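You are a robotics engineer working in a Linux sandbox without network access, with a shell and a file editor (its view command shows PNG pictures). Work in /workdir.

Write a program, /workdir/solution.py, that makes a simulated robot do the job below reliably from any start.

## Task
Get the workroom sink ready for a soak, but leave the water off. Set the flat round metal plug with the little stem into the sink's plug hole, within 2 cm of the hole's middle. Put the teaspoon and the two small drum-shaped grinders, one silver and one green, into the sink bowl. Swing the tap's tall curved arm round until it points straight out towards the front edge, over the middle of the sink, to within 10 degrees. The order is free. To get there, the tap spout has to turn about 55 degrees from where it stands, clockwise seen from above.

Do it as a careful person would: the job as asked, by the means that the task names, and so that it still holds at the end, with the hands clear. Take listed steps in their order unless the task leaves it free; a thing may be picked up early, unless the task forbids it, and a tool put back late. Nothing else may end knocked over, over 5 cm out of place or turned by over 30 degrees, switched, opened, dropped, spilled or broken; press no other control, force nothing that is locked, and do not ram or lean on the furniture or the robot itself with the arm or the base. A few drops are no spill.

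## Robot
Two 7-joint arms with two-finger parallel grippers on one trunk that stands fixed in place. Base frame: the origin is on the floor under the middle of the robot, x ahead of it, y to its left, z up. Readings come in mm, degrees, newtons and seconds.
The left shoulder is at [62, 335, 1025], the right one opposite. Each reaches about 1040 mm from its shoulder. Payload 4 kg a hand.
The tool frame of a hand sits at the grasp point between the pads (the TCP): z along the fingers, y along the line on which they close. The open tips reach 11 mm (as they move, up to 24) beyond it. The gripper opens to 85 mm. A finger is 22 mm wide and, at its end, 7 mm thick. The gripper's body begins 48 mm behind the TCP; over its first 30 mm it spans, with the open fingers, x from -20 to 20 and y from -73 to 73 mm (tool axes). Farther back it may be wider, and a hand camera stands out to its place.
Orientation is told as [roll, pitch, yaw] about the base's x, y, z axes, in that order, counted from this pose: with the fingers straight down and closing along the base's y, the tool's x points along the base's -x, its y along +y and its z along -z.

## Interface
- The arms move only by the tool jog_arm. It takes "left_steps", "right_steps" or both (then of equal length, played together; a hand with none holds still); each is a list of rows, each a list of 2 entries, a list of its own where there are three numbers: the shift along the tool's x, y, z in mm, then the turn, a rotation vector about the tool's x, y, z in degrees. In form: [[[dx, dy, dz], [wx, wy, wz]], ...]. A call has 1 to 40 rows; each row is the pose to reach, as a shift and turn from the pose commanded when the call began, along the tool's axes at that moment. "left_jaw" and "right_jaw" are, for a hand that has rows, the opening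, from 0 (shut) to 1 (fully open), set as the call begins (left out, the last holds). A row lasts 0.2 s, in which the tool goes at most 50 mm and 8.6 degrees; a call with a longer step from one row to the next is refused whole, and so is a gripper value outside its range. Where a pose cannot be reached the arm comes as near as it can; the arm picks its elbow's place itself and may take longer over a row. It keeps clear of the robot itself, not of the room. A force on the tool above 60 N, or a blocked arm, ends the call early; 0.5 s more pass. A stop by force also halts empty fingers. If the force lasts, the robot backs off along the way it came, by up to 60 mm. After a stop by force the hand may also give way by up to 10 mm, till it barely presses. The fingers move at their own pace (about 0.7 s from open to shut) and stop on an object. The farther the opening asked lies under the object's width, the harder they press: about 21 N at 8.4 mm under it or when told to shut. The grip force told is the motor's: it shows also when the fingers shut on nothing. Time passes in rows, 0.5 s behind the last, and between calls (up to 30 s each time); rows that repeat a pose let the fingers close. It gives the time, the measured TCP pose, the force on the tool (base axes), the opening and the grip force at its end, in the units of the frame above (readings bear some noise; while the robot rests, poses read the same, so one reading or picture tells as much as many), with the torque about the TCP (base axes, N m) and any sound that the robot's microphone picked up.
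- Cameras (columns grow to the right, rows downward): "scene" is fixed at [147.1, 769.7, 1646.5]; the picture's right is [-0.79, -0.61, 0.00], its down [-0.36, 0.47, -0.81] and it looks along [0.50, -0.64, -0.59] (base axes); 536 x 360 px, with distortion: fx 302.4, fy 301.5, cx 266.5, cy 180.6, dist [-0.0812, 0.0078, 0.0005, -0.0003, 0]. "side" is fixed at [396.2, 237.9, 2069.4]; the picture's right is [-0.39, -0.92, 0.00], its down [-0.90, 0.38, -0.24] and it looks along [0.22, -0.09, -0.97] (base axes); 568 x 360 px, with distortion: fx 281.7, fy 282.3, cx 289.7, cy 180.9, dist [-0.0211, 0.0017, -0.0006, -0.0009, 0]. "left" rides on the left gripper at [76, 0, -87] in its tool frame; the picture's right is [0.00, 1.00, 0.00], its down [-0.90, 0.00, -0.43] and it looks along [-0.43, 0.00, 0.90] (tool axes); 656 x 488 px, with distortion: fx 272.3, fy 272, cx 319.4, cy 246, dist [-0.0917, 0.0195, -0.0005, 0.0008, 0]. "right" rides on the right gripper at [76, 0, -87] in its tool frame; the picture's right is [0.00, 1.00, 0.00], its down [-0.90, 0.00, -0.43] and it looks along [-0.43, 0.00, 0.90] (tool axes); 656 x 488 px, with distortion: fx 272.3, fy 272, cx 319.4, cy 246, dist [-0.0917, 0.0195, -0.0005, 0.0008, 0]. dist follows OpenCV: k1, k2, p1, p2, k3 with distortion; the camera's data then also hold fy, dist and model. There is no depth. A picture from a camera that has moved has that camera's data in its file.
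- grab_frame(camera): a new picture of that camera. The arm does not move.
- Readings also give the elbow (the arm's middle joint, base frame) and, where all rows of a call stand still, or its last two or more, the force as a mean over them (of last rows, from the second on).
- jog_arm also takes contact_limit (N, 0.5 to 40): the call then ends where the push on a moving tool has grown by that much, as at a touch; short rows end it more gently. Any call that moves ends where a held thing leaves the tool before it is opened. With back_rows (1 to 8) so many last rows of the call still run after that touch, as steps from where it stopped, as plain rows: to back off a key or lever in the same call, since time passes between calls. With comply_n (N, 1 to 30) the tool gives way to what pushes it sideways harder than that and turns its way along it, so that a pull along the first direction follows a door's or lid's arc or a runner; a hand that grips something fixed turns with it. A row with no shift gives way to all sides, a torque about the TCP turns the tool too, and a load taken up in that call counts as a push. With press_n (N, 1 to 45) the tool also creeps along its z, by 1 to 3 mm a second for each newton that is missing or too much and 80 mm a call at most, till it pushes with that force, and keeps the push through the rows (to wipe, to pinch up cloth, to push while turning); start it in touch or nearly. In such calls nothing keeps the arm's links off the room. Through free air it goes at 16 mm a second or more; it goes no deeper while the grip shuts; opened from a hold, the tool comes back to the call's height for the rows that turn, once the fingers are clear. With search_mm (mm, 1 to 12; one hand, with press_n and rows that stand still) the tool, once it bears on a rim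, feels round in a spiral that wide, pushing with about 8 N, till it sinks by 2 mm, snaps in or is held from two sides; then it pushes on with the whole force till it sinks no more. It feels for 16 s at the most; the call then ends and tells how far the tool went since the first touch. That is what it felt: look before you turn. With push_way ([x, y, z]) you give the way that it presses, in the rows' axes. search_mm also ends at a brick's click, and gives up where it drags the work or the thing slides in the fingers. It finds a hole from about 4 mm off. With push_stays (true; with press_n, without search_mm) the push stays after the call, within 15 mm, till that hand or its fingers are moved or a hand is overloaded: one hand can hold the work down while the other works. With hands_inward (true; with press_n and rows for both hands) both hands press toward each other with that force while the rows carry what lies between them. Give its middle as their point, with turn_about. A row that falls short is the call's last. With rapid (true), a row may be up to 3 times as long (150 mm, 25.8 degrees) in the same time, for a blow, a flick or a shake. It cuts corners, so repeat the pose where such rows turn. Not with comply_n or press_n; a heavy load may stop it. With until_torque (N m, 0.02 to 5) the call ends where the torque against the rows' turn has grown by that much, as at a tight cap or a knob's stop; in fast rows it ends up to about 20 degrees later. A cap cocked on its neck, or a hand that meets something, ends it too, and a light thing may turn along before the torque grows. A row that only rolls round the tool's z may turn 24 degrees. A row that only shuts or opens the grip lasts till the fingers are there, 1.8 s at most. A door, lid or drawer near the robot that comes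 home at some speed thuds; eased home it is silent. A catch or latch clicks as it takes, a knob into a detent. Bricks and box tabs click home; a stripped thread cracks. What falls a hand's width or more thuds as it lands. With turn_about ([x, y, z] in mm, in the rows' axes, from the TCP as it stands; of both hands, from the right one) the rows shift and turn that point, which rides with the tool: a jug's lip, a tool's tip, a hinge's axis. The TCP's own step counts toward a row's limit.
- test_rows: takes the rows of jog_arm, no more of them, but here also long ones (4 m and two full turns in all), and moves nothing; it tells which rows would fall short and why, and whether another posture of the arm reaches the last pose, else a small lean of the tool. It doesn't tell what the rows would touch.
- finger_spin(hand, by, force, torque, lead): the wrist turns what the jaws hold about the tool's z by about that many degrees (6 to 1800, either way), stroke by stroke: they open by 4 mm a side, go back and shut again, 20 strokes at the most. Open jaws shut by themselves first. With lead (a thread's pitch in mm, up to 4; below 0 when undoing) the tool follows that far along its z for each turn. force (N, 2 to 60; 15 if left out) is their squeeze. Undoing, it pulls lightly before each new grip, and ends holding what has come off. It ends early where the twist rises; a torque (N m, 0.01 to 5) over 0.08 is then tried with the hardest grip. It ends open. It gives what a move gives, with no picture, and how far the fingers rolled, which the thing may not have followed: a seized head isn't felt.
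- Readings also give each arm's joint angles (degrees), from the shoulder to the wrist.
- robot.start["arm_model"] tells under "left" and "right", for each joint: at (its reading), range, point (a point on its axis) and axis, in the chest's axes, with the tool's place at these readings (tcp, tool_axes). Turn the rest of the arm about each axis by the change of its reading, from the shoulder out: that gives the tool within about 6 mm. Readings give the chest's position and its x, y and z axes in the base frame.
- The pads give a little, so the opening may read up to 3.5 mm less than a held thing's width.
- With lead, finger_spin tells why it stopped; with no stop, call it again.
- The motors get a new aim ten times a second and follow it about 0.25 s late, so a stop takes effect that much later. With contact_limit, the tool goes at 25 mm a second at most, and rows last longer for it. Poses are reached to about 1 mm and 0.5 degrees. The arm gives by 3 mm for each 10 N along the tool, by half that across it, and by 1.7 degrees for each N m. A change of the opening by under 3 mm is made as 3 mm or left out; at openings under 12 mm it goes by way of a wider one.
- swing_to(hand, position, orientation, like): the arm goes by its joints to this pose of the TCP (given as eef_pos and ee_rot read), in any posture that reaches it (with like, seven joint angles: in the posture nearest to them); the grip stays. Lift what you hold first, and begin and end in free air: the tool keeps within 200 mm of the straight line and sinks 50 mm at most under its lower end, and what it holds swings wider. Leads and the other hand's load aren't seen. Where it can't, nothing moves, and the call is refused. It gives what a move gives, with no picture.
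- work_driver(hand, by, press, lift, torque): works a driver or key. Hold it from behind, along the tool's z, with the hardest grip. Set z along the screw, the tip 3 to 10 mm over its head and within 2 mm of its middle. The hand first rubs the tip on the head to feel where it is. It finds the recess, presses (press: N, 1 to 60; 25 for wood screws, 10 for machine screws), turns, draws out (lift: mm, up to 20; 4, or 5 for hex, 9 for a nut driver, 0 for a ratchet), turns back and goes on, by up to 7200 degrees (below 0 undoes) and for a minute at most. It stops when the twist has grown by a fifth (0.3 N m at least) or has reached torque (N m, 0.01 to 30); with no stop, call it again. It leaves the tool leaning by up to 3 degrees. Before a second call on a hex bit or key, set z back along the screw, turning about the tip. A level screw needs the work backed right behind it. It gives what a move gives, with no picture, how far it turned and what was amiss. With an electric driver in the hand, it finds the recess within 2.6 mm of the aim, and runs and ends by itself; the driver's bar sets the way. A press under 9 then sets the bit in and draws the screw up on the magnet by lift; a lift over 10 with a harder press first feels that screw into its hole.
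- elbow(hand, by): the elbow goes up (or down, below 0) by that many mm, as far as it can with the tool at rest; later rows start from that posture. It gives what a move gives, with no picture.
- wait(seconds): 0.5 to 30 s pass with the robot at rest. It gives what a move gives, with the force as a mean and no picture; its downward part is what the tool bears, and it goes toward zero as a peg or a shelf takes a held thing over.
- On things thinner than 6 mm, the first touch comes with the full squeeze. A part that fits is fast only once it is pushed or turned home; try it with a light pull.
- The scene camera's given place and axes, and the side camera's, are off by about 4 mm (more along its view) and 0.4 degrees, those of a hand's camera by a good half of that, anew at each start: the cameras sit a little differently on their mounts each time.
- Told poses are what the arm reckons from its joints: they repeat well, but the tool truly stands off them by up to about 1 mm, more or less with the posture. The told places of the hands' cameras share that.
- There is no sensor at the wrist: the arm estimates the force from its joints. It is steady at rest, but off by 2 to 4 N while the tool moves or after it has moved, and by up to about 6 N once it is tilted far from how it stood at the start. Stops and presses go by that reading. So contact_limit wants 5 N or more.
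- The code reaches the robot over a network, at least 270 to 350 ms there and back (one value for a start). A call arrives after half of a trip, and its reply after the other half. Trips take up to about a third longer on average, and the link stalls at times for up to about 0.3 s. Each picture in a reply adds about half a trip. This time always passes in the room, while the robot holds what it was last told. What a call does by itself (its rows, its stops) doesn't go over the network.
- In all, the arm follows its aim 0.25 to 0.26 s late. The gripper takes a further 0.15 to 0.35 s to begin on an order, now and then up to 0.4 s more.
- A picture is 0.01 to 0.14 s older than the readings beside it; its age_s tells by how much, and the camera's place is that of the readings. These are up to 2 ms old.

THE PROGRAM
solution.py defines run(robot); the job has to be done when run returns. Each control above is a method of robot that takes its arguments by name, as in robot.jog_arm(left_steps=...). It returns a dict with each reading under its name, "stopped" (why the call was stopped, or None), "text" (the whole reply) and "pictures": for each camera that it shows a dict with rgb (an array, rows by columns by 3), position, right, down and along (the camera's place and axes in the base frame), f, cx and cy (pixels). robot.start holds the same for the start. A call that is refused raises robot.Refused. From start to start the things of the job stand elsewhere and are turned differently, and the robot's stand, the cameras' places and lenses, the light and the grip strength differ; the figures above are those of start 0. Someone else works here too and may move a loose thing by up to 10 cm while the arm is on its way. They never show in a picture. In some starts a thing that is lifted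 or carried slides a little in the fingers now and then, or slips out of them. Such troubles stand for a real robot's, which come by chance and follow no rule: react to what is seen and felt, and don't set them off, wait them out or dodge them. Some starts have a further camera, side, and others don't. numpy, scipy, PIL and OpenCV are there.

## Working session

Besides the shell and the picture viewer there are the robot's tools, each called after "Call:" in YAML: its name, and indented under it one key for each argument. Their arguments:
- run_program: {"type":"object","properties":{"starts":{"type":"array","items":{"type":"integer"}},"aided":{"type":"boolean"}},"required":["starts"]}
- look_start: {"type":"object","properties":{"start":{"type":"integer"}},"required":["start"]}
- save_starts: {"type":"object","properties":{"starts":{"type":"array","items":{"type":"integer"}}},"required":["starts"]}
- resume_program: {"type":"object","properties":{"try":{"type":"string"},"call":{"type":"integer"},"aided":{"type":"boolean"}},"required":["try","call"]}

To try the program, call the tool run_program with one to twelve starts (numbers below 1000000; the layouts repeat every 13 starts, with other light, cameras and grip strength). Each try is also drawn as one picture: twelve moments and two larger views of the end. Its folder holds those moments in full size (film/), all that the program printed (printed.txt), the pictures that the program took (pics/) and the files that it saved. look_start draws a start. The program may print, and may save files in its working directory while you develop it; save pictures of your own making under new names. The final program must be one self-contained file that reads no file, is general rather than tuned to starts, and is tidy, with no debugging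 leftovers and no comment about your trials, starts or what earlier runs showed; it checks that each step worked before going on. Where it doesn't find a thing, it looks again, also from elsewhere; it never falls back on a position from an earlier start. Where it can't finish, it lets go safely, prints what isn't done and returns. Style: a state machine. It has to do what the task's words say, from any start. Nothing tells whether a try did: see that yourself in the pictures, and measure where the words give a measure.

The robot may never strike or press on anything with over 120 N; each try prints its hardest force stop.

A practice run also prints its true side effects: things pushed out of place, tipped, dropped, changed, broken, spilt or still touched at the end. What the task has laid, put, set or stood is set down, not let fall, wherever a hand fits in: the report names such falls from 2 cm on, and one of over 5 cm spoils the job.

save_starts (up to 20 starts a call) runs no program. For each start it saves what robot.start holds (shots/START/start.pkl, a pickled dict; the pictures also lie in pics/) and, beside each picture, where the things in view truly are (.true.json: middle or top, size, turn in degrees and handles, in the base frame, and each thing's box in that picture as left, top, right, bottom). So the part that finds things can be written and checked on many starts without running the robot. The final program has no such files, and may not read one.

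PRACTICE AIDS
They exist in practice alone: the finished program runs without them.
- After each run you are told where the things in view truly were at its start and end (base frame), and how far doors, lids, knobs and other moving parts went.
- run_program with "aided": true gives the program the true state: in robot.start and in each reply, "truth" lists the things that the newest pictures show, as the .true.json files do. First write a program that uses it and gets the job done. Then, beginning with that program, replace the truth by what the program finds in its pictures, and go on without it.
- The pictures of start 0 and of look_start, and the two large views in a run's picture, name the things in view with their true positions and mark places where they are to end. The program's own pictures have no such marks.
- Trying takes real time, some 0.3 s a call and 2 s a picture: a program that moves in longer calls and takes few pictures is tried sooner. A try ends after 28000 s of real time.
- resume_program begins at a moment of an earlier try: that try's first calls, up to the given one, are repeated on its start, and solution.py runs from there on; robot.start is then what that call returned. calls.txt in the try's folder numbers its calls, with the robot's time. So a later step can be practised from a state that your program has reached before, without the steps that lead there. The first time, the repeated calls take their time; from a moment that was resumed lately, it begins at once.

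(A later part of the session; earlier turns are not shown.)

Call:
run_program:
  starts: [2,7,8,9,10,11,12,13]
  aided: true

```text
start 2: the program ran to its end; ended at 1234 s after 631 calls; force stops 0; side effects: none; picture: runs/008_start2/film.png
truly, at the start (base frame, mm): plug middle [176.0, 1037.0, 923.0], turned 143.0 degrees; kitchen sink plug hole top [532.0, 669.0, 740.0], turned -45.0 degrees; used sticky grinder middle [288.0, 870.0, 931.0], turned 142.0 degrees; sink bowl inside top [510.0, 647.0, 740.0], turned -45.0 degrees; used sticky grinder middle [832.0, 379.0, 931.0], turned -31.0 degrees; teaspoon middle [688.0, 344.0, 917.0], turned -57.0 degrees; tap spout middle [690.0, 737.0, 1182.0], turned to 55.0 degrees (shut 0.0, open 60.0)
truly, at the end (base frame, mm): plug middle [532.0, 670.0, 754.0], turned 99.0 degrees; kitchen sink plug hole top [532.0, 669.0, 740.0], turned -45.0 degrees; used sticky grinder middle [632.0, 593.0, 761.0], turned 82.0 degrees; sink bowl inside top [510.0, 647.0, 740.0], turned -45.0 degrees; used sticky grinder middle [473.0, 786.0, 761.0], turned 54.0 degrees; teaspoon middle [545.0, 539.0, 747.0], turned -20.0 degrees; tap spout middle [690.0, 737.0, 1182.0], turned to 55.0 degrees (shut 0.0, open 60.0)
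truly, parts that move: tap spout turns from 0 (shut) to 60 (open) degrees: 55 at the start, 55 to 55 on the way, 55 at the end; spray bottle trigger turns from 0 (shut) to 20 (open) degrees: -0 at the start, -0 to -0 on the way, -0 at the end; tap lever turns from 0 (shut) to 40 (open) degrees: -0 at the start, -0 to -0 on the way, -0 at the end; top sink unit drawer slides from 0 (shut) to 475 (open) mm: 0 at the start, 0 to 0 on the way, 0 at the end; second sink unit drawer slides from 0 (shut) to 475 (open) mm: 0 at the start, 0 to 0 on the way, 0 at the end; right sink unit sink cupboard door turns from 0 (shut) to 94 (open) degrees: 0 at the start, 0 to 0 on the way, 0 at the end
  #614 t1201 elbow l n=0 sag 4 pose [-181.4, -286.0, 1131.5, -69.7, 22.2] q [145, -17, 142, 79, 0, 68, 25] F [0.0, -2.6, 1.5] w 85.2 g 0 
   #615 grab left
   #616 t1205 jog_arm l n=7 sag 14 pose [-224.4, -379.6, 1131.9, -33.2, 22.0] q [166, -26, 132, 70, 34, 76, -43] F [-0.2, -3.8, 1.6] w 85.2 g 0 
   #617 grab left
      find ['PLUG'] n 2 z 910.0 score 0.01 at (-4-564j) off (146-164j) turn 0.0
      find ['PLUG'] n 2 z 740.0 score -0.00 at (-405-655j) off (-255-255j) turn 0.0
   #618 t1208 jog_arm l n=7 sag 22 pose [-181.9, -286.5, 1132.9, -69.4, 21.9] q [129, -24, 112, 79, 18, 70, 11] F [-0.3, -1.6, 0.8] w 85.2 g 0 
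   #619 grab left
   #620 t1211 jog_arm l n=7 sag 14 pose [-225.6, -380.8, 1131.5, -33.3, 22.1] q [166, -26, 132, 70, 34, 76, -43] F [0.5, -2.6, 0.0] w 85.2 g 0 
   #621 grab left
      find ['PLUG'] n 2 z 910.0 score 0.00 at (-4.8-564j) off (145.2-164j) turn 0.0
      find ['PLUG'] n 2 z 740.0 score -0.00 at (-405-655j) off (-255-255j) turn 0.0
   #622 t1214 jog_arm l n=8 sag 28 pose [4.8, -290.8, 1123.7, -46.7, 26.9] q [141, -38, 126, 57, 31, 70, -2] F [-0.9, -2.9, 0.5] w 85.2 g 0 
   #623 t1217 elbow l n=0 sag 4 pose [4.2, -291.2, 1124.7, -46.6, 27.1] q [156, -32, 162, 56, 4, 66, 12] F [-0.9, -3.1, 0.7] w 85.2 g 0 
   #624 grab left
   #625 t1220 jog_arm l n=5 sag 7 pose [-21.3, -391.0, 1123.5, -19.9, 26.9] q [173, -42, 156, 39, 31, 78, -33] F [1.0, -2.8, 1.0] w 85.2 g 0 
   #626 grab left
      find ['PLUG'] n 2 z 910.0 score 0.02 at (208-489.6j) off (128-89.6j) turn 0.0
      find ['PLUG'] n 2 z 740.0 score -0.00 at (-175-655j) off (-255-255j) turn 0.0
   #627 t1224 jog_arm l n=11 sag 39 pose [-166.1, -544.4, 1112.9, -82.7, 32.0] q [168, -50, 121, 42, 35, 71, 14] F [-0.3, -1.6, 2.1] w 85.2 g 0 
   #628 t1226 elbow l n=0 sag 12 pose [-166.2, -544.5, 1113.1, -82.8, 32.0] q [175, -44, 146, 42, 11, 69, 23] F [0.4, -1.5, 1.7] w 85.2 g 0 
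   #629 grab left
   #630 t1229 jog_arm l n=7 sag 93 pose [-218.1, -594.0, 1105.6, -60.4, 34.9] q [175, -57, 94, 50, 80, 78, -32] F [0.7, -1.3, 1.1] w 85.2 g 0 
      TEXT ['left hand out of reach, approached as far as the arm can: row 5 (row 5: joint 1 at its end (1 is at the shoulder); short by 15.0 mm and 5.0 degrees)']
search: the left arm fell short of its pose
> finish plug
   #631 t1234 jog_arm l n=17 sag 80 pose [-222.4, -25.1, 1201.2, -20.1, 19.9] q [83, -38, 46, 91, 46, 102, -51] F [0.3, -2.5, 0.5] w 85.2 g 0 
Not done: the plug is not seen in its place; the spout is not seen to point to the front

start 7: the program ran to its end; ended at 261 s after 110 calls; force stops 0; side effects: none; picture: runs/008_start7/film.png
truly, at the start (base frame, mm): plug middle [995.0, -242.0, 923.0], turned -66.0 degrees; kitchen sink plug hole top [611.0, -605.0, 740.0], turned -139.0 degrees; used sticky grinder middle [715.0, -117.0, 931.0], turned 138.0 degrees; sink bowl inside top [591.0, -583.0, 740.0], turned -139.0 degrees; used sticky grinder middle [336.0, -936.0, 931.0], turned -168.0 degrees; teaspoon middle [141.0, -671.0, 917.0], turned -3.0 degrees; tap spout middle [669.0, -768.0, 1182.0], turned to 55.0 degrees (shut 0.0, open 60.0)
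truly, at the end (base frame, mm): plug middle [614.0, -606.0, 754.0], turned -107.0 degrees; kitchen sink plug hole top [611.0, -605.0, 740.0], turned -139.0 degrees; used sticky grinder middle [686.0, -496.0, 761.0], turned 105.0 degrees; sink bowl inside top [591.0, -583.0, 740.0], turned -139.0 degrees; used sticky grinder middle [751.0, -572.0, 761.0], turned -142.0 degrees; teaspoon middle [567.0, -701.0, 747.0], turned -16.0 degrees; tap spout middle [696.0, -700.0, 1182.0], turned to -1.0 degrees (shut 0.0, open 60.0)
truly, parts that move: tap spout turns from 0 (shut) to 60 (open) degrees: 55 at the start, -1 to 55 on the way, -1 at the end; spray bottle trigger turns from 0 (shut) to 20 (open) degrees: -0 at the start, -0 to -0 on the way, -0 at the end; tap lever turns from 0 (shut) to 40 (open) degrees: -0 at the start, -0 to -0 on the way, -0 at the end; left sink unit sink cupboard door turns from 0 (shut) to 94 (open) degrees: 0 at the start, 0 to 0 on the way, 0 at the end; top sink unit drawer slides from 0 (shut) to 475 (open) mm: 0 at the start, 0 to 0 on the way, 0 at the end; wall cupboard third door turns from 0 (shut) to 100 (open) degrees: 0 at the start, 0 to 0 on the way, 0 at the end
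 84.7 g 0 
   #91 grab right
      find ['SPOON'] n 1 z 740.0 score 0.47 at (69.7-97.3j) off (-0.3+2.7j) turn 33.9
> choose 
> check_plug teaspoon
   #92 t218 jog_arm r n=5 sag 8 pose [-24.0, -21.8, 920.1, 22.0, 19.7] q [-42, 31, -23, 96, 21, 37, -18] F [0.1, 0.6, -0.7] w 84.7 g 0 
   #93 grab right
      find ['PLUG'] n 1 z 740.0 score 0.31 at (28.5+0.6j) off (0.5-0.6j) turn 0.0
> choose 
> check_spout teaspoon
   #94 t221 jog_arm r n=11 sag 0 pose [-27.1, -119.9, 1273.5, -13.4, 51.8] q [-31, 2, -14, 84, 41, 59, -56] F [-2.3, 0.9, -0.4] w 84.7 g 0 
   #95 grab right
   #96 t225 jog_arm r n=7 sag 1 pose [-24.0, -229.8, 1258.9, 26.2, 57.2] q [0, -6, 63, 96, -42, 48, 61] F [-1.7, -0.1, -1.2] w 84.7 g 0 
   #97 grab right
      spout (0.5247532456536099, 55.0)
> turn_spout teaspoon
   #98 t228 jog_arm r n=5 sag 24 pose [84.0, -181.8, 1175.0, 31.3, 44.8] q [-17, 26, 64, 79, -64, 69, 69] F [-1.1, 0.7, -0.4] w 84.7 g 0 
   #99 t231 jog_arm r n=13 sag 33 mit=7.00 pose [123.5, -156.6, 1130.3, 31.3, 45.2] q [-18, 32, 61, 79, -70, 66, 71] F [-1.3, -0.6, -1.8] w 84.7 g 0 
   #100 t234 jog_arm r n=5 sag 33 jaw=0.00 pose [123.2, -156.8, 1130.0, 31.1, 45.2] q [-18, 32, 61, 79, -70, 65, 71] F [-2.7, -0.9, -1.7] w 22.4 g 41 
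   #101 t242 jog_arm r n=19 sag 151 mit=30.00 pose [43.0, 0.8, 1130.0, -24.2, 44.7] q [29, 57, 103, 73, -45, 68, -20] F [-2.6, -2.6, 0.8] w 22.4 g 41 
   #102 t244 jog_arm r n=5 sag 150 jaw=1.00 pose [42.1, 1.6, 1130.0, -23.6, 44.7] q [29, 57, 102, 73, -45, 67, -20] F [-2.1, 0.1, 0.2] w 85.0 g 0 
   #103 t246 jog_arm r n=5 sag 141 pose [-0.0, 20.8, 1176.4, -23.6, 44.7] q [34, 54, 106, 70, -40, 73, -23] F [-2.0, -0.5, -0.9] w 85.0 g 0 
> check_spout teaspoon
   #104 t250 elbow r n=0 sag 9 pose [0.5, 19.9, 1175.9, -23.7, 44.7] q [16, 26, 34, 69, 26, 67, -66] F [-1.9, 0.9, -1.5] w 85.0 g 0 
   #105 t252 jog_arm r n=6 sag -1 pose [-133.2, -3.4, 1288.3, 2.1, 52.3] q [35, -6, 26, 89, 48, 68, -62] F [-1.5, 0.1, -1.4] w 85.0 g 0 
   #106 grab right
   #107 t255 jog_arm r n=7 sag 84 pose [-87.9, -117.1, 1288.2, 41.5, 52.2] q [54, -38, 53, 90, 34, 59, -2] F [-0.8, 0.8, -1.9] w 85.0 g 0 
   #108 t258 elbow r n=0 sag 6 pose [-87.9, -117.9, 1288.2, 41.1, 52.2] q [6, -12, 50, 90, -26, 57, 46] F [0.1, -0.3, -2.7] w 85.0 g 0 
   #109 grab right
      spout (0.40025835204950366, -1.0)
> finish teaspoon
   #110 t261 jog_arm r n=7 sag -0 pose [-228.7, -95.4, 1200.8, 23.9, 19.8] q [-4, -11, 15, 90, 5, 80, -5] F [-0.5, 1.0, -0.5] w 85.0 g 0 
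The sink is ready for a soak.

start 8: the program ran to its end; ended at 274 s after 112 calls; force stops 0; side effects: none; picture: runs/008_start8/film.png
truly, at the start (base frame, mm): plug middle [277.0, 919.0, 923.0], turned -17.0 degrees; kitchen sink plug hole top [659.0, 633.0, 740.0], turned -47.0 degrees; used sticky grinder middle [174.0, 763.0, 931.0], turned -6.0 degrees; sink bowl inside top [637.0, 613.0, 740.0], turned -47.0 degrees; used sticky grinder middle [870.0, 410.0, 931.0], turned 136.0 degrees; teaspoon middle [783.0, 279.0, 917.0], turned 33.0 degrees; tap spout middle [819.0, 697.0, 1182.0], turned to 55.0 degrees (shut 0.0, open 60.0)
truly, at the end (base frame, mm): plug middle [659.0, 638.0, 754.0], turned -71.0 degrees; kitchen sink plug hole top [659.0, 633.0, 740.0], turned -47.0 degrees; used sticky grinder middle [683.0, 489.0, 761.0], turned -66.0 degrees; sink bowl inside top [637.0, 613.0, 740.0], turned -47.0 degrees; used sticky grinder middle [794.0, 592.0, 761.0], turned 150.0 degrees; teaspoon middle [603.0, 721.0, 747.0], turned 36.0 degrees; tap spout middle [749.0, 723.0, 1182.0], turned to -2.5 degrees (shut 0.0, open 60.0)
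truly, parts that move: tap spout turns from 0 (shut) to 60 (open) degrees: 55 at the start, -2.5 to 55 on the way, -2.5 at the end; tap lever turns from 0 (shut) to 40 (open) degrees: -0 at the start, -0 to -0 on the way, -0 at the end; right sink unit sink cupboard door turns from 0 (shut) to 94 (open) degrees: 0 at the start, 0 to 0 on the way, 0 at the end; top sink unit drawer slides from 0 (shut) to 475 (open) mm: 0 at the start, 0 to 0 on the way, 0 at the end; wall cupboard third door turns from 0 (shut) to 100 (open) degrees: 0 at the start, 0 to 0 on the way, 0 at the end
3, -1.3] w 30.8 g 0 
   #93 t232 jog_arm l n=5 sag 3 jaw=1.00 pose [21.1, 103.3, 827.6, -7.5, 15.7] q [-34, 47, 4, 79, -4, 38, 3] F [-0.7, 1.2, -1.0] w 85.2 g 0 
   #94 grab left
      find ['SPOON'] n 1 z 740.0 score 0.49 at (46.2+102.8j) off (1.2+2.8j) turn -7.9
> choose 
> check_plug teaspoon
   #95 t235 jog_arm l n=4 sag 3 pose [-26.4, 17.0, 918.8, -16.4, 20.1] q [-26, 35, 2, 86, -2, 39, 2] F [-0.8, -0.3, -1.8] w 85.2 g 0 
   #96 grab left
      find ['PLUG'] n 1 z 740.0 score 0.32 at (29.3+0.5j) off (1.3+0.9j) turn 0.0
> choose 
> check_spout teaspoon
   #97 t238 jog_arm l n=10 sag 6 pose [7.1, -36.5, 1260.1, -45.1, 56.8] q [-54, 20, -25, 70, -30, 46, 48] F [-0.9, 2.5, -0.9] w 85.2 g 0 
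   #98 grab left
   #99 t242 jog_arm l n=7 sag 5 pose [-30.4, -142.1, 1273.2, -5.2, 52.1] q [14, 22, 26, 61, 18, 54, -36] F [0.5, 1.4, -0.4] w 85.2 g 0 
   #100 grab left
      spout (0.5260434085761237, 55.5)
> turn_spout teaspoon
   #101 t244 jog_arm l n=5 sag 10 pose [74.7, -161.6, 1170.9, 6.0, 49.9] q [6, 42, 28, 44, 14, 58, -44] F [-1.4, 1.8, -1.2] w 85.2 g 0 
   #102 t248 jog_arm l n=13 sag 11 mit=7.00 pose [124.6, -158.0, 1130.5, 5.9, 49.9] q [0, 49, 26, 37, 11, 56, -42] F [-0.5, 1.2, 0.3] w 85.2 g 0 
   #103 t251 jog_arm l n=5 sag 12 jaw=0.00 pose [124.3, -157.8, 1129.9, 5.9, 50.3] q [1, 49, 27, 38, 12, 55, -42] F [-1.3, 0.1, -0.5] w 22.4 g 31 
   #104 t259 jog_arm l n=19 sag 20 mit=30.00 pose [42.7, 2.1, 1130.8, -49.5, 50.0] q [-64, 34, -39, 73, -17, 42, 52] F [0.8, -1.0, 2.2] w 22.4 g 32 
   #105 t262 jog_arm l n=5 sag 20 jaw=1.00 pose [42.4, 2.5, 1130.0, -49.5, 49.9] q [-64, 34, -39, 73, -17, 42, 52] F [-1.0, 0.3, 0.6] w 85.2 g 0 
   #106 t264 jog_arm l n=5 sag 17 pose [9.9, 40.4, 1172.0, -49.3, 50.0] q [-72, 28, -42, 74, -20, 49, 54] F [0.8, 0.5, -0.3] w 85.2 g 0 
> check_spout teaspoon
   #107 t266 jog_arm l n=5 sag 0 pose [-98.1, 106.6, 1287.7, -35.7, 52.1] q [-92, 4, -41, 81, -36, 60, 53] F [-1.4, 2.5, 0.8] w 85.2 g 0 
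   #108 grab left
   #109 t268 jog_arm l n=7 sag 50 pose [-132.7, -10.0, 1289.1, 3.9, 52.2] q [-118, -27, -73, 81, -20, 54, -9] F [0.6, 1.3, -1.2] w 85.2 g 0 
   #110 t271 elbow l n=0 sag 6 pose [-132.1, -10.8, 1288.9, 4.0, 52.1] q [-121, -8, -105, 81, 24, 54, -41] F [0.3, 2.2, -1.0] w 85.2 g 0 
   #111 grab left
      spout (0.44372584802440085, -1.5)
> finish teaspoon
   #112 t274 jog_arm l n=7 sag 33 pose [-291.3, 82.5, 1200.9, -18.5, 19.9] q [-112, 26, -125, 89, 33, 89, -33] F [0.0, 0.2, -0.9] w 85.2 g 0 
The sink is ready for a soak.

start 9: the program ran to its end; ended at 274 s after 101 calls; force stops 0; side effects: none; picture: runs/008_start9/film.png
truly, at the start (base frame, mm): plug middle [752.0, 562.0, 923.0], turned -151.0 degrees; kitchen sink plug hole top [879.0, 116.0, 740.0], turned -83.0 degrees; used sticky grinder middle [548.0, 389.0, 931.0], turned 72.0 degrees; sink bowl inside top [849.0, 113.0, 740.0], turned -83.0 degrees; used sticky grinder middle [791.0, -440.0, 931.0], turned 78.0 degrees; teaspoon middle [643.0, -392.0, 917.0], turned -56.0 degrees; tap spout middle [1046.0, 71.0, 1182.0], turned to 55.0 degrees (shut 0.0, open 60.0)
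truly, at the end (base frame, mm): plug middle [883.0, 112.0, 753.0], turned 162.0 degrees; kitchen sink plug hole top [879.0, 116.0, 740.0], turned -83.0 degrees; used sticky grinder middle [788.0, 201.0, 761.0], turned 55.0 degrees; sink bowl inside top [849.0, 113.0, 740.0], turned -83.0 degrees; used sticky grinder middle [812.0, 2.0, 761.0], turned 110.0 degrees; teaspoon middle [940.0, -8.0, 747.0], turned 20.0 degrees; tap spout middle [1006.0, 127.0, 1182.0], turned to 2.8 degrees (shut 0.0, open 60.0); granite mortar middle [646.0, 693.0, 946.0], turned 97.0 degrees
truly, parts that move: tap spout turns from 0 (shut) to 60 (open) degrees: 55 at the start, 2.8 to 56.3 on the way, 2.8 at the end; spray bottle trigger turns from 0 (shut) to 20 (open) degrees: -0 at the start, -0 to -0 on the way, -0 at the end; tap lever turns from 0 (shut) to 40 (open) degrees: -0 at the start, -0 to -0 on the way, -0 at the end; left sink unit sink cupboard door turns from 0 (shut) to 94 (open) degrees: 0 at the start, 0 to 0 on the way, 0 at the end; top sink unit drawer slides from 0 (shut) to 475 (open) mm: 0 at the start, 0 to 0 on the way, 0 at the end; second sink unit drawer slides from 0 (shut) to 475 (open) mm: 0 at the start, 0 to 0 on the way, 0 at the end; right sink unit sink cupboard door turns from 0 (shut) to 94 (open) degrees: 0 at the start, 0 to 0 on the way, 0 at the end
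0, 2] F [0.3, -0.4, -0.4] w 85.1 g 0 
   #82 t219 jog_arm l n=19 sag 10 pose [-36.6, 26.8, 913.3, -21.7, 25.0] q [7, 57, -21, 48, 22, 53, -10] F [-1.1, 0.8, -0.9] w 85.1 g 0 
   #83 grab left
      find ['PLUG'] n 1 z 740.0 score 0.40 at (29.6-3.8j) off (1.6-0.3j) turn 0.0
> choose 
> check_spout teaspoon
   #84 t223 jog_arm l n=10 sag 27 pose [7.1, -24.8, 1244.7, -48.1, 61.8] q [-5, 50, -48, 31, 9, 50, 29] F [-0.9, -0.1, -2.4] w 85.1 g 0 
   #85 t225 elbow l n=0 sag 7 pose [7.5, -24.1, 1245.6, -48.0, 62.0] q [1, 46, -19, 32, -22, 51, 40] F [-0.5, -0.3, -1.8] w 85.1 g 0 
   #86 grab left
   #87 t228 jog_arm l n=7 sag 15 pose [-48.6, -131.4, 1243.6, -7.9, 62.2] q [49, 47, 45, 36, -6, 48, -29] F [-1.5, 0.7, -1.1] w 85.1 g 0 
   #88 grab left
      spout (0.5950255928182597, 54.0)
> turn_spout teaspoon
   #89 t235 jog_arm l n=20 sag 37 pose [-439.3, 423.6, 1198.0, 18.7, 19.8] q [62, -27, 49, 92, 32, 89, -34] F [-1.4, 0.4, -0.6] w 85.1 g 0 
   #90 t241 jog_arm r n=26 sag 30 pose [63.2, -180.0, 1150.6, 23.2, 69.8] q [-2, 56, -42, 45, 23, 18, 12] F [-1.4, -0.7, 2.4] w 85.1 g 0 
   #91 t244 elbow r n=0 sag 7 pose [63.1, -179.3, 1151.0, 23.2, 69.9] q [6, 52, -16, 46, -28, 19, 44] F [-3.6, 0.5, 2.0] w 85.1 g 0 
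   #92 t248 jog_arm r n=14 sag 6 mit=7.00 pose [120.1, -155.4, 1128.4, 23.3, 69.8] q [12, 66, -6, 17, -25, 32, 32] F [-2.2, 0.6, 0.9] w 85.1 g 0 
   #93 t251 jog_arm r n=5 sag 6 jaw=0.00 pose [120.2, -153.5, 1128.6, 23.0, 70.2] q [12, 66, -6, 18, -25, 30, 32] F [-0.6, 4.1, 3.2] w 22.3 g 37 
   #94 t259 jog_arm r n=19 sag 20 mit=30.00 pose [38.3, -3.4, 1129.0, 8.9, 70.0] q [45, 58, 42, 41, -23, 20, -12] F [-8.2, -4.6, 2.5] w 22.3 g 37 
   #95 t262 jog_arm r n=5 sag 20 jaw=1.00 pose [38.2, -3.1, 1128.6, 9.0, 70.0] q [45, 58, 42, 41, -23, 20, -12] F [-0.7, -1.1, 1.5] w 85.1 g 0 
   #96 t264 jog_arm r n=5 sag 21 pose [-19.1, -12.0, 1149.5, 9.5, 70.0] q [51, 48, 40, 58, -21, 12, -8] F [-2.2, -1.0, 0.8] w 85.1 g 0 
> check_spout teaspoon
   #97 t266 jog_arm r n=6 sag 23 pose [-143.3, -8.1, 1272.7, 1.4, 56.9] q [63, 40, 55, 43, -14, 55, -22] F [-1.4, -0.6, 1.8] w 85.1 g 0 
   #98 grab right
   #99 t269 jog_arm r n=7 sag 2 pose [-95.6, -127.7, 1273.0, 41.2, 57.3] q [14, 35, 8, 42, -43, 59, 46] F [-2.5, 0.1, 0.8] w 85.1 g 0 
   #100 grab right
      spout (0.46174624822621535, 1.0)
> finish teaspoon
   #101 t274 jog_arm r n=18 sag 3 pose [-545.1, -529.4, 1202.3, -31.1, 19.9] q [16, -13, 31, 90, 10, 81, -9] F [0.3, -0.6, 1.2] w 85.1 g 0 
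The sink is ready for a soak.

start 10: the program ran to its end; ended at 248 s after 97 calls; force stops 0; side effects: none; picture: runs/008_start10/film.png
truly, at the start (base frame, mm): plug middle [945.0, 346.0, 923.0], turned 104.0 degrees; kitchen sink plug hole top [830.0, 35.0, 740.0], turned -87.0 degrees; used sticky grinder middle [599.0, 345.0, 931.0], turned -33.0 degrees; sink bowl inside top [800.0, 34.0, 740.0], turned -87.0 degrees; used sticky grinder middle [936.0, -324.0, 931.0], turned 75.0 degrees; teaspoon middle [576.0, -360.0, 917.0], turned 4.0 degrees; tap spout middle [993.0, -21.0, 1182.0], turned to 55.0 degrees (shut 0.0, open 60.0); granite mortar middle [635.0, 626.0, 946.0], turned 93.0 degrees
truly, at the end (base frame, mm): plug middle [830.0, 32.0, 754.0], turned 53.0 degrees; kitchen sink plug hole top [830.0, 35.0, 740.0], turned -87.0 degrees; used sticky grinder middle [741.0, 129.0, 761.0], turned -51.0 degrees; sink bowl inside top [800.0, 34.0, 740.0], turned -87.0 degrees; used sticky grinder middle [898.0, -65.0, 761.0], turned 72.0 degrees; teaspoon middle [748.0, -71.0, 747.0], turned 1.0 degrees; tap spout middle [957.0, 40.0, 1182.0], turned to 1.1 degrees (shut 0.0, open 60.0); granite mortar middle [635.0, 626.0, 946.0], turned 93.0 degrees
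truly, parts that move: tap spout turns from 0 (shut) to 60 (open) degrees: 55 at the start, 1.1 to 55 on the way, 1.1 at the end; spray bottle trigger turns from 0 (shut) to 20 (open) degrees: -0 at the start, -0 to -0 on the way, -0 at the end; tap lever turns from 0 (shut) to 40 (open) degrees: -0 at the start, -0 to -0 on the way, -0 at the end; left sink unit sink cupboard door turns from 0 (shut) to 94 (open) degrees: 0 at the start, 0 to 0 on the way, 0 at the end; top sink unit drawer slides from 0 (shut) to 475 (open) mm: 0 at the start, 0 to 0 on the way, 0 at the end; right sink unit sink cupboard door turns from 0 (shut) to 94 (open) degrees: 0 at the start, 0 to 0 on the way, 0 at the end; wall cupboard fourth door turns from 0 (shut) to 100 (open) degrees: 0 at the start, 0 to 0 on the way, 0 at the end; wall cupboard third door turns from 0 (shut) to 100 (open) degrees: 0 at the start, 0 to 0 on the way, 0 at the end
47, -31] F [-0.8, 1.6, 1.1] w 30.8 g 0 
   #78 t200 jog_arm r n=5 sag 2 pose [-78.5, -98.8, 829.1, -1.3, 15.9] q [21, 56, -6, 59, 15, 51, -31] F [0.4, 1.2, -0.5] w 30.8 g 0 
   #79 t203 jog_arm r n=5 sag 3 jaw=1.00 pose [-78.2, -98.9, 828.7, -1.3, 15.9] q [21, 56, -6, 59, 15, 51, -31] F [0.2, 1.4, -0.5] w 85.1 g 0 
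   #80 grab right
      find ['SPOON'] n 1 z 740.0 score 0.42 at (-54.8-102.4j) off (0.2-2.4j) turn 0.3
> choose 
> check_plug teaspoon
   #81 t207 jog_arm r n=5 sag 5 pose [-36.6, -28.7, 913.6, 23.3, 25.1] q [19, 55, -16, 50, 16, 51, -7] F [-0.4, 0.4, -0.4] w 85.1 g 0 
   #82 grab right
      find ['PLUG'] n 1 z 740.0 score 0.41 at (34.9-1j) off (3+2.2j) turn 0.0
> choose 
> check_spout teaspoon
   #83 t211 jog_arm r n=11 sag -1 pose [-30.5, -132.8, 1273.1, -8.5, 51.9] q [30, 34, 4, 40, 26, 63, -36] F [2.0, -0.3, 0.5] w 85.1 g 0 
   #84 grab right
   #85 t214 jog_arm r n=7 sag 22 pose [-17.0, -242.8, 1259.3, 31.1, 57.2] q [-24, 35, -46, 54, 0, 46, 29] F [-0.3, 0.6, 0.9] w 85.1 g 0 
   #86 grab right
      spout (0.46988683399190756, 54.0)
> turn_spout teaspoon
   #87 t218 jog_arm r n=5 sag 15 pose [71.4, -178.1, 1167.0, 24.2, 54.9] q [-4, 45, -31, 46, 10, 39, 14] F [-0.6, -2.8, -0.4] w 85.1 g 0 
   #88 t221 jog_arm r n=14 sag 14 mit=7.00 pose [120.3, -153.2, 1129.2, 23.9, 55.0] q [2, 54, -28, 33, 11, 42, 14] F [-0.8, -1.7, -0.3] w 85.1 g 0 
   #89 t224 jog_arm r n=5 sag 13 jaw=0.00 pose [120.0, -154.2, 1129.2, 23.8, 55.0] q [2, 54, -28, 33, 11, 42, 14] F [-0.9, -2.3, -0.9] w 22.9 g 40 
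   #90 t232 jog_arm r n=19 sag -0 mit=30.00 pose [41.7, -1.6, 1129.3, 9.5, 54.9] q [31, 46, 3, 47, 22, 37, -30] F [0.1, -4.5, 0.3] w 22.4 g 40 
   #91 t235 jog_arm r n=5 sag -1 jaw=1.00 pose [42.2, 0.5, 1129.6, 10.2, 54.9] q [31, 46, 2, 46, 22, 36, -29] F [-1.2, 0.2, -2.3] w 85.1 g 0 
   #92 t238 jog_arm r n=5 sag -1 pose [-10.3, -9.3, 1166.0, 10.2, 54.9] q [33, 37, 4, 57, 23, 36, -31] F [1.5, -2.5, 0.0] w 85.1 g 0 
> check_spout teaspoon
   #93 t240 jog_arm r n=5 sag -1 pose [-132.4, -10.5, 1288.8, 3.2, 52.1] q [45, 25, 8, 52, 26, 60, -38] F [1.9, 0.1, 0.9] w 85.1 g 0 
   #94 grab right
   #95 t243 jog_arm r n=7 sag 11 pose [-86.3, -121.5, 1287.4, 42.6, 51.9] q [-8, 29, -34, 50, -8, 59, 31] F [0.2, -1.1, 0.2] w 85.1 g 0 
   #96 grab right
      spout (0.39556302058027987, 0.0)
> finish teaspoon
   #97 t248 jog_arm r n=15 sag -1 pose [-448.5, -489.4, 1200.2, -27.3, 19.8] q [-34, -10, -6, 90, -2, 80, 3] F [-0.4, 1.5, 0.5] w 85.1 g 0 
The sink is ready for a soak.

start 11: the program ran to its end; ended at 416 s after 196 calls; force stops 0; side effects: none; picture: runs/008_start11/film.png
truly, at the start (base frame, mm): plug middle [1001.0, 167.0, 923.0], turned -49.0 degrees; kitchen sink plug hole top [825.0, -210.0, 740.0], turned -97.0 degrees; used sticky grinder middle [652.0, 139.0, 931.0], turned -171.0 degrees; sink bowl inside top [796.0, -206.0, 740.0], turned -97.0 degrees; used sticky grinder middle [668.0, -545.0, 931.0], turned -128.0 degrees; teaspoon middle [514.0, -725.0, 917.0], turned 74.0 degrees; tap spout middle [977.0, -292.0, 1182.0], turned to 55.0 degrees (shut 0.0, open 60.0); granite mortar middle [731.0, 405.0, 946.0], turned 83.0 degrees
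truly, at the end (base frame, mm): plug middle [827.0, -206.0, 754.0], turned -84.0 degrees; kitchen sink plug hole top [825.0, -210.0, 740.0], turned -97.0 degrees; used sticky grinder middle [756.0, -99.0, 761.0], turned 165.0 degrees; sink bowl inside top [796.0, -206.0, 740.0], turned -97.0 degrees; used sticky grinder middle [731.0, -297.0, 761.0], turned -101.0 degrees; teaspoon middle [854.0, -312.0, 747.0], turned -159.0 degrees; tap spout middle [979.0, -293.0, 1182.0], turned to 56.3 degrees (shut 0.0, open 60.0)
truly, parts that move: tap spout turns from 0 (shut) to 60 (open) degrees: 55 at the start, 55 to 56.3 on the way, 56.3 at the end; tap lever turns from 0 (shut) to 40 (open) degrees: -0 at the start, -0 to -0 on the way, -0 at the end; left sink unit sink cupboard door turns from 0 (shut) to 94 (open) degrees: 0 at the start, 0 to 0 on the way, 0 at the end; top sink unit drawer slides from 0 (shut) to 475 (open) mm: 0 at the start, 0 to 0 on the way, 0 at the end; right sink unit sink cupboard door turns from 0 (shut) to 94 (open) degrees: 0 at the start, 0 to 0 on the way, 0 at the end; second sink unit drawer slides from 0 (shut) to 475 (open) mm: 0 at the start, 0 to 0 on the way, 0 at the end; wall cupboard third door turns from 0 (shut) to 100 (open) degrees: 0 at the start, 0 to 0 on the way, 0 at the end; wall cupboard fourth door turns from 0 (shut) to 100 (open) degrees: 0 at the start, 0 to 0 on the way, 0 at the end
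 arm fell short of its pose
> recover plug
   #190 t408 jog_arm r n=5 sag 95 pose [-51.9, -229.5, 1276.2, 33.6, 53.4] q [-175, -46, -83, 55, -110, 105, 66] F [0.5, -2.7, -2.4] w 85.1 g 0 
      TEXT ['right hand out of reach, approached as far as the arm can: row 1 (row 1: joint 1 at its end (1 is at the shoulder); short by 9.0 mm and 1.0 degrees)']
recover: the right arm fell short of its pose
> recover plug
   #191 t409 jog_arm r n=5 sag 91 pose [-55.0, -230.4, 1278.0, 33.6, 53.3] q [-175, -45, -84, 54, -108, 105, 67] F [0.9, -2.7, -2.1] w 85.1 g 0 
      TEXT ['right hand out of reach, approached as far as the arm can: row 1 (row 1: joint 1 at its end (1 is at the shoulder); short by 9.0 mm and 1.0 degrees)']
recover: the right arm fell short of its pose
> recover plug
   #192 t410 jog_arm r n=5 sag 91 pose [-58.8, -231.0, 1280.5, 33.7, 53.3] q [-175, -44, -84, 55, -108, 105, 67] F [1.1, -1.7, -1.7] w 85.1 g 0 
      TEXT ['right hand out of reach, approached as far as the arm can: row 1 (row 1: joint 1 at its end (1 is at the shoulder); short by 9.0 mm and 0.0 degrees)']
recover: the right arm fell short of its pose
> recover plug
   #193 t411 jog_arm r n=5 sag 89 pose [-61.6, -231.6, 1283.3, 34.0, 52.9] q [-176, -44, -84, 54, -108, 106, 66] F [1.8, -0.9, -2.1] w 85.1 g 0 
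      TEXT ['right hand out of reach, approached as far as the arm can: row 1 (row 1: joint 1 at its end (1 is at the shoulder); short by 9.0 mm and 0.0 degrees)']
recover: the right arm fell short of its pose
> recover plug
   #194 t412 jog_arm r n=5 sag 89 pose [-63.9, -231.7, 1285.5, 34.1, 52.9] q [-176, -44, -84, 54, -108, 106, 66] F [2.0, -1.3, -1.6] w 85.1 g 0 
      TEXT ['right hand out of reach, approached as far as the arm can: row 1 (row 1: joint 1 at its end (1 is at the shoulder); short by 10.0 mm and 1.0 degrees)']
recover: the right arm fell short of its pose
> recover plug
   #195 t413 jog_arm r n=5 sag 88 pose [-66.8, -232.7, 1286.6, 34.1, 52.9] q [-175, -44, -84, 54, -108, 106, 67] F [2.5, -1.3, -2.0] w 85.1 g 0 
      TEXT ['right hand out of reach, approached as far as the arm can: row 1 (row 1: joint 1 at its end (1 is at the shoulder); short by 10.0 mm and 1.0 degrees)']
recover: the right arm fell short of its pose
> finish plug
   #196 t416 jog_arm r n=11 sag 73 pose [-389.7, -318.3, 1199.4, -18.0, 20.1] q [-134, -35, -47, 89, -44, 102, 51] F [0.3, -0.4, -0.5] w 85.1 g 0 
Not done: the plug is not seen in its place; the spout is not seen to point to the front

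start 12: the program ran to its end; ended at 512 s after 239 calls; force stops 0; side effects: none; picture: runs/008_start12/film.png
truly, at the start (base frame, mm): plug middle [916.0, 493.0, 923.0], turned 148.0 degrees; kitchen sink plug hole top [809.0, 189.0, 740.0], turned -93.0 degrees; used sticky grinder middle [553.0, 637.0, 931.0], turned -128.0 degrees; sink bowl inside top [779.0, 190.0, 740.0], turned -93.0 degrees; used sticky grinder middle [818.0, -341.0, 931.0], turned -17.0 degrees; teaspoon middle [654.0, -228.0, 917.0], turned -22.0 degrees; tap spout middle [965.0, 116.0, 1182.0], turned to 55.0 degrees (shut 0.0, open 60.0)
truly, at the end (base frame, mm): plug middle [812.0, 192.0, 754.0], turned -178.0 degrees; kitchen sink plug hole top [809.0, 189.0, 740.0], turned -93.0 degrees; used sticky grinder middle [724.0, 97.0, 761.0], turned -161.0 degrees; sink bowl inside top [779.0, 190.0, 740.0], turned -93.0 degrees; used sticky grinder middle [734.0, 274.0, 761.0], turned 105.0 degrees; teaspoon middle [857.0, 289.0, 747.0], turned -26.0 degrees; tap spout middle [935.0, 180.0, 1182.0], turned to 0.9 degrees (shut 0.0, open 60.0)
truly, parts that move: tap spout turns from 0 (shut) to 60 (open) degrees: 55 at the start, 0.9 to 55.7 on the way, 0.9 at the end; spray bottle trigger turns from 0 (shut) to 20 (open) degrees: -0 at the start, -0 to -0 on the way, -0 at the end; tap lever turns from 0 (shut) to 40 (open) degrees: -0 at the start, -0 to -0 on the way, -0 at the end; right sink unit sink cupboard door turns from 0 (shut) to 94 (open) degrees: 0 at the start, 0 to 0 on the way, 0 at the end; top sink unit drawer slides from 0 (shut) to 475 (open) mm: 0 at the start, 0 to 0 on the way, 0 at the end; second sink unit drawer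 slides from 0 (shut) to 475 (open) mm: 0 at the start, 0 to 0 on the way, 0 at the end; left sink unit sink cupboard door turns from 0 (shut) to 94 (open) degrees: 0 at the start, 0 to 0 on the way, 0 at the end; wall cupboard fourth door turns from 0 (shut) to 100 (open) degrees: 0 at the start, 0 to 0 on the way, 0 at the end
2.9, 3.3, 22.4] q [-62, 12, -39, 84, -2, 66, 26] F [0.5, 0.0, -1.2] w 85.3 g 0 
   #221 grab right
      find ['PLUG'] n 2 z 910.0 score 0.02 at (-38-634j) off (112+66j) turn 0.0
      find ['PLUG'] n 2 z 740.0 score -0.00 at (-405-955j) off (-255-255j) turn 0.0
> choose 
> check_spout plug
   #222 t462 jog_arm r n=18 sag 9 pose [-29.4, -174.3, 1272.8, 6.6, 51.8] q [29, 41, -32, 31, 56, 72, -41] F [0.7, -0.4, -0.6] w 85.3 g 0 
   #223 grab right
   #224 t465 jog_arm r n=6 sag 38 pose [-7.4, -256.5, 1259.2, 37.2, 57.1] q [-13, 37, -62, 57, 35, 44, -3] F [1.0, -1.5, -0.6] w 85.3 g 0 
   #225 t468 elbow r n=0 sag 4 pose [-7.2, -256.2, 1259.3, 37.2, 57.1] q [5, 28, -18, 58, -10, 40, 22] F [1.6, -0.7, -0.9] w 85.3 g 0 
   #226 grab right
      spout (0.5215040975906352, 56.0)
> turn_spout plug
   #227 t471 jog_arm r n=5 sag 8 pose [83.0, -197.2, 1160.9, 39.2, 59.7] q [9, 44, -19, 49, -9, 31, 26] F [2.2, -0.7, -0.1] w 85.3 g 0 
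   #228 t475 jog_arm r n=14 sag 7 mit=7.00 pose [125.4, -159.5, 1129.5, 39.3, 60.1] q [14, 55, -16, 34, -8, 35, 24] F [0.6, -1.8, 0.4] w 85.3 g 0 
   #229 t478 jog_arm r n=5 sag 7 jaw=0.00 pose [125.5, -159.4, 1129.5, 39.3, 60.1] q [14, 55, -16, 34, -8, 35, 24] F [0.6, -0.7, 0.6] w 22.3 g 44 
   #230 t486 jog_arm r n=19 sag 2 mit=30.00 pose [44.2, -6.2, 1129.2, 24.4, 60.2] q [43, 57, 20, 29, 2, 38, -21] F [1.9, -2.2, 1.0] w 22.3 g 44 
   #231 t488 jog_arm r n=5 sag 2 jaw=1.00 pose [42.1, -1.8, 1128.4, 25.5, 60.2] q [43, 57, 19, 29, 2, 37, -20] F [1.0, -1.6, 1.1] w 85.3 g 0 
   #232 t490 jog_arm r n=5 sag 4 pose [-9.1, -26.0, 1160.2, 25.5, 60.2] q [48, 45, 21, 47, 4, 31, -22] F [1.8, -0.5, 0.9] w 85.3 g 0 
> check_spout plug
   #233 t497 jog_arm r n=22 sag 22 pose [-372.1, -693.4, 1203.2, -21.7, 20.0] q [53, -22, 47, 91, 26, 86, -28] F [-0.8, 0.4, -0.4] w 85.3 g 0 
   #234 t500 jog_arm l n=11 sag 5 pose [-111.6, 76.5, 1288.5, -27.8, 52.1] q [21, 16, 46, 69, -54, 69, 58] F [1.1, 1.5, -0.7] w 85.3 g 0 
   #235 grab left
   #236 t504 jog_arm l n=7 sag 33 pose [-128.4, -44.4, 1288.7, 12.7, 51.9] q [78, 26, 83, 69, -14, 55, -16] F [-0.3, 2.7, -1.5] w 85.3 g 0 
   #237 t507 elbow l n=0 sag 4 pose [-127.8, -44.0, 1288.7, 12.7, 51.9] q [63, 16, 47, 69, 16, 55, -35] F [0.5, 2.0, -1.4] w 85.3 g 0 
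   #238 grab left
      spout (0.42071559429235994, 1.5)
> finish plug
   #239 t511 jog_arm l n=13 sag 35 pose [-432.8, 259.4, 1199.9, 27.9, 20.3] q [58, -26, 47, 92, 31, 88, -33] F [1.0, -0.6, -1.3] w 85.3 g 0 
Not done: the plug is not seen in its place

start 13: the program ran to its end; ended at 435 s after 190 calls; force stops 0; side effects: none; picture: runs/008_start13/film.png
truly, at the start (base frame, mm): plug middle [633.0, 401.0, 923.0], turned 149.0 degrees; kitchen sink plug hole top [872.0, 36.0, 740.0], turned -88.0 degrees; used sticky grinder middle [560.0, 537.0, 931.0], turned 71.0 degrees; sink bowl inside top [842.0, 35.0, 740.0], turned -88.0 degrees; used sticky grinder middle [921.0, -316.0, 931.0], turned -172.0 degrees; teaspoon middle [715.0, -418.0, 917.0], turned 173.0 degrees; tap spout middle [1034.0, -23.0, 1182.0], turned to 55.0 degrees (shut 0.0, open 60.0)
truly, at the end (base frame, mm): plug middle [875.0, 36.0, 754.0], turned 157.0 degrees; kitchen sink plug hole top [872.0, 36.0, 740.0], turned -88.0 degrees; used sticky grinder middle [787.0, 133.0, 761.0], turned 41.0 degrees; sink bowl inside top [842.0, 35.0, 740.0], turned -88.0 degrees; used sticky grinder middle [849.0, -92.0, 761.0], turned 168.0 degrees; teaspoon middle [768.0, -18.0, 747.0], turned -99.0 degrees; tap spout middle [999.0, 40.0, 1182.0], turned to -0.0 degrees (shut 0.0, open 60.0); granite mortar middle [686.0, 630.0, 946.0], turned 92.0 degrees
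truly, parts that move: tap spout turns from 0 (shut) to 60 (open) degrees: 55 at the start, -0 to 55 on the way, -0 at the end; spray bottle trigger turns from 0 (shut) to 20 (open) degrees: -0 at the start, -0 to -0 on the way, -0 at the end; tap lever turns from 0 (shut) to 40 (open) degrees: -0 at the start, -0 to -0 on the way, -0 at the end; top sink unit drawer slides from 0 (shut) to 475 (open) mm: 0 at the start, 0 to 0 on the way, 0 at the end; left sink unit sink cupboard door turns from 0 (shut) to 94 (open) degrees: 0 at the start, 0 to 0 on the way, 0 at the end; right sink unit sink cupboard door turns from 0 (shut) to 94 (open) degrees: 0 at the start, 0 to 0 on the way, 0 at the end; second sink unit drawer slides from 0 (shut) to 475 (open) mm: 0 at the start, 0 to 0 on the way, 0 at the end; wall cupboard fourth door turns from 0 (shut) to 100 (open) degrees: 0 at the start, 0 to 0 on the way, 0 at the end
g 4 mit=7.00 pose [-80.7, -57.0, 765.4, 82.5, 28.0] q [11, 76, -9, 30, -19, 65, 79] F [-1.6, 1.2, 3.6] w 6.4 g 25 
   #172 t386 jog_arm r n=5 sag 4 jaw=0.36 pose [-80.7, -57.1, 765.5, 82.6, 28.0] q [11, 76, -9, 31, -19, 65, 79] F [-0.7, 0.9, 0.0] w 30.8 g 0 
   #173 t388 jog_arm r n=5 sag 7 pose [-85.0, -87.3, 818.1, 82.6, 27.7] q [8, 71, -10, 33, -19, 69, 79] F [-2.0, -0.4, -0.5] w 30.8 g 0 
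   #174 t391 jog_arm r n=5 sag 7 jaw=1.00 pose [-85.0, -87.4, 818.0, 82.5, 27.7] q [8, 71, -10, 33, -19, 69, 79] F [-1.9, -0.5, -0.4] w 85.1 g 0 
   #175 grab right
      find ['SPOON'] n 1 z 740.0 score 0.56 at (-79.6-54.6j) off (0.4-4.6j) turn 260.5
> choose 
> check_spout teaspoon
   #176 t397 jog_arm r n=16 sag 15 pose [-40.5, -133.4, 1258.9, -8.4, 56.8] q [44, 39, 44, 44, -5, 52, -26] F [0.2, -1.3, -1.8] w 85.1 g 0 
   #177 grab right
   #178 t400 jog_arm r n=7 sag 3 pose [-16.1, -242.5, 1259.3, 31.7, 57.2] q [-3, 37, -3, 41, -34, 56, 43] F [-3.4, 1.7, -2.3] w 85.1 g 0 
   #179 grab right
      spout (0.532906509698662, 54.0)
> turn_spout teaspoon
   #180 t404 jog_arm r n=5 sag 3 pose [65.0, -169.1, 1160.4, 13.9, 60.0] q [17, 45, 14, 47, -24, 30, 17] F [-1.8, 0.1, -1.4] w 85.1 g 0 
   #181 t408 jog_arm r n=13 sag 5 mit=7.00 pose [119.7, -153.9, 1131.5, 13.4, 59.9] q [16, 57, 16, 27, -23, 38, 11] F [-2.8, 0.0, -2.3] w 85.1 g 0 
   #182 t410 jog_arm r n=5 sag 5 jaw=0.00 pose [119.8, -154.8, 1130.5, 13.2, 59.8] q [16, 57, 16, 27, -23, 38, 11] F [-4.0, -0.7, -2.6] w 22.3 g 26 
   #183 t419 jog_arm r n=19 sag 18 mit=30.00 pose [40.2, -0.3, 1130.5, 0.2, 60.2] q [43, 58, 45, 31, -12, 42, -29] F [-1.7, -1.0, -0.7] w 22.3 g 26 
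   #184 t422 jog_arm r n=5 sag 17 jaw=1.00 pose [41.4, -0.1, 1128.6, 0.2, 60.0] q [42, 58, 45, 30, -12, 43, -29] F [-1.1, -0.6, -2.0] w 85.1 g 0 
   #185 t424 jog_arm r n=5 sag 25 pose [-15.3, -0.8, 1161.1, 0.3, 60.0] q [52, 49, 48, 47, -11, 38, -28] F [-1.5, 0.0, -1.0] w 85.1 g 0 
> check_spout teaspoon
   #186 t426 jog_arm r n=5 sag 13 pose [-131.7, -7.3, 1288.4, 2.5, 51.8] q [55, 36, 46, 38, -8, 64, -22] F [-1.0, 0.5, -1.4] w 85.1 g 0 
   #187 grab right
   #188 t429 jog_arm r n=7 sag 2 pose [-86.9, -118.5, 1288.8, 42.6, 52.1] q [13, 34, 14, 37, -41, 69, 41] F [-2.1, 1.0, -0.6] w 85.1 g 0 
   #189 grab right
      spout (0.5071850559335455, 0.0)
> finish teaspoon
   #190 t435 jog_arm r n=17 sag 4 pose [-490.0, -497.3, 1198.9, -27.0, 19.9] q [20, -14, 32, 92, 11, 80, -12] F [0.1, 0.8, -2.2] w 85.1 g 0 
Not done: the plug is not seen in its place
```

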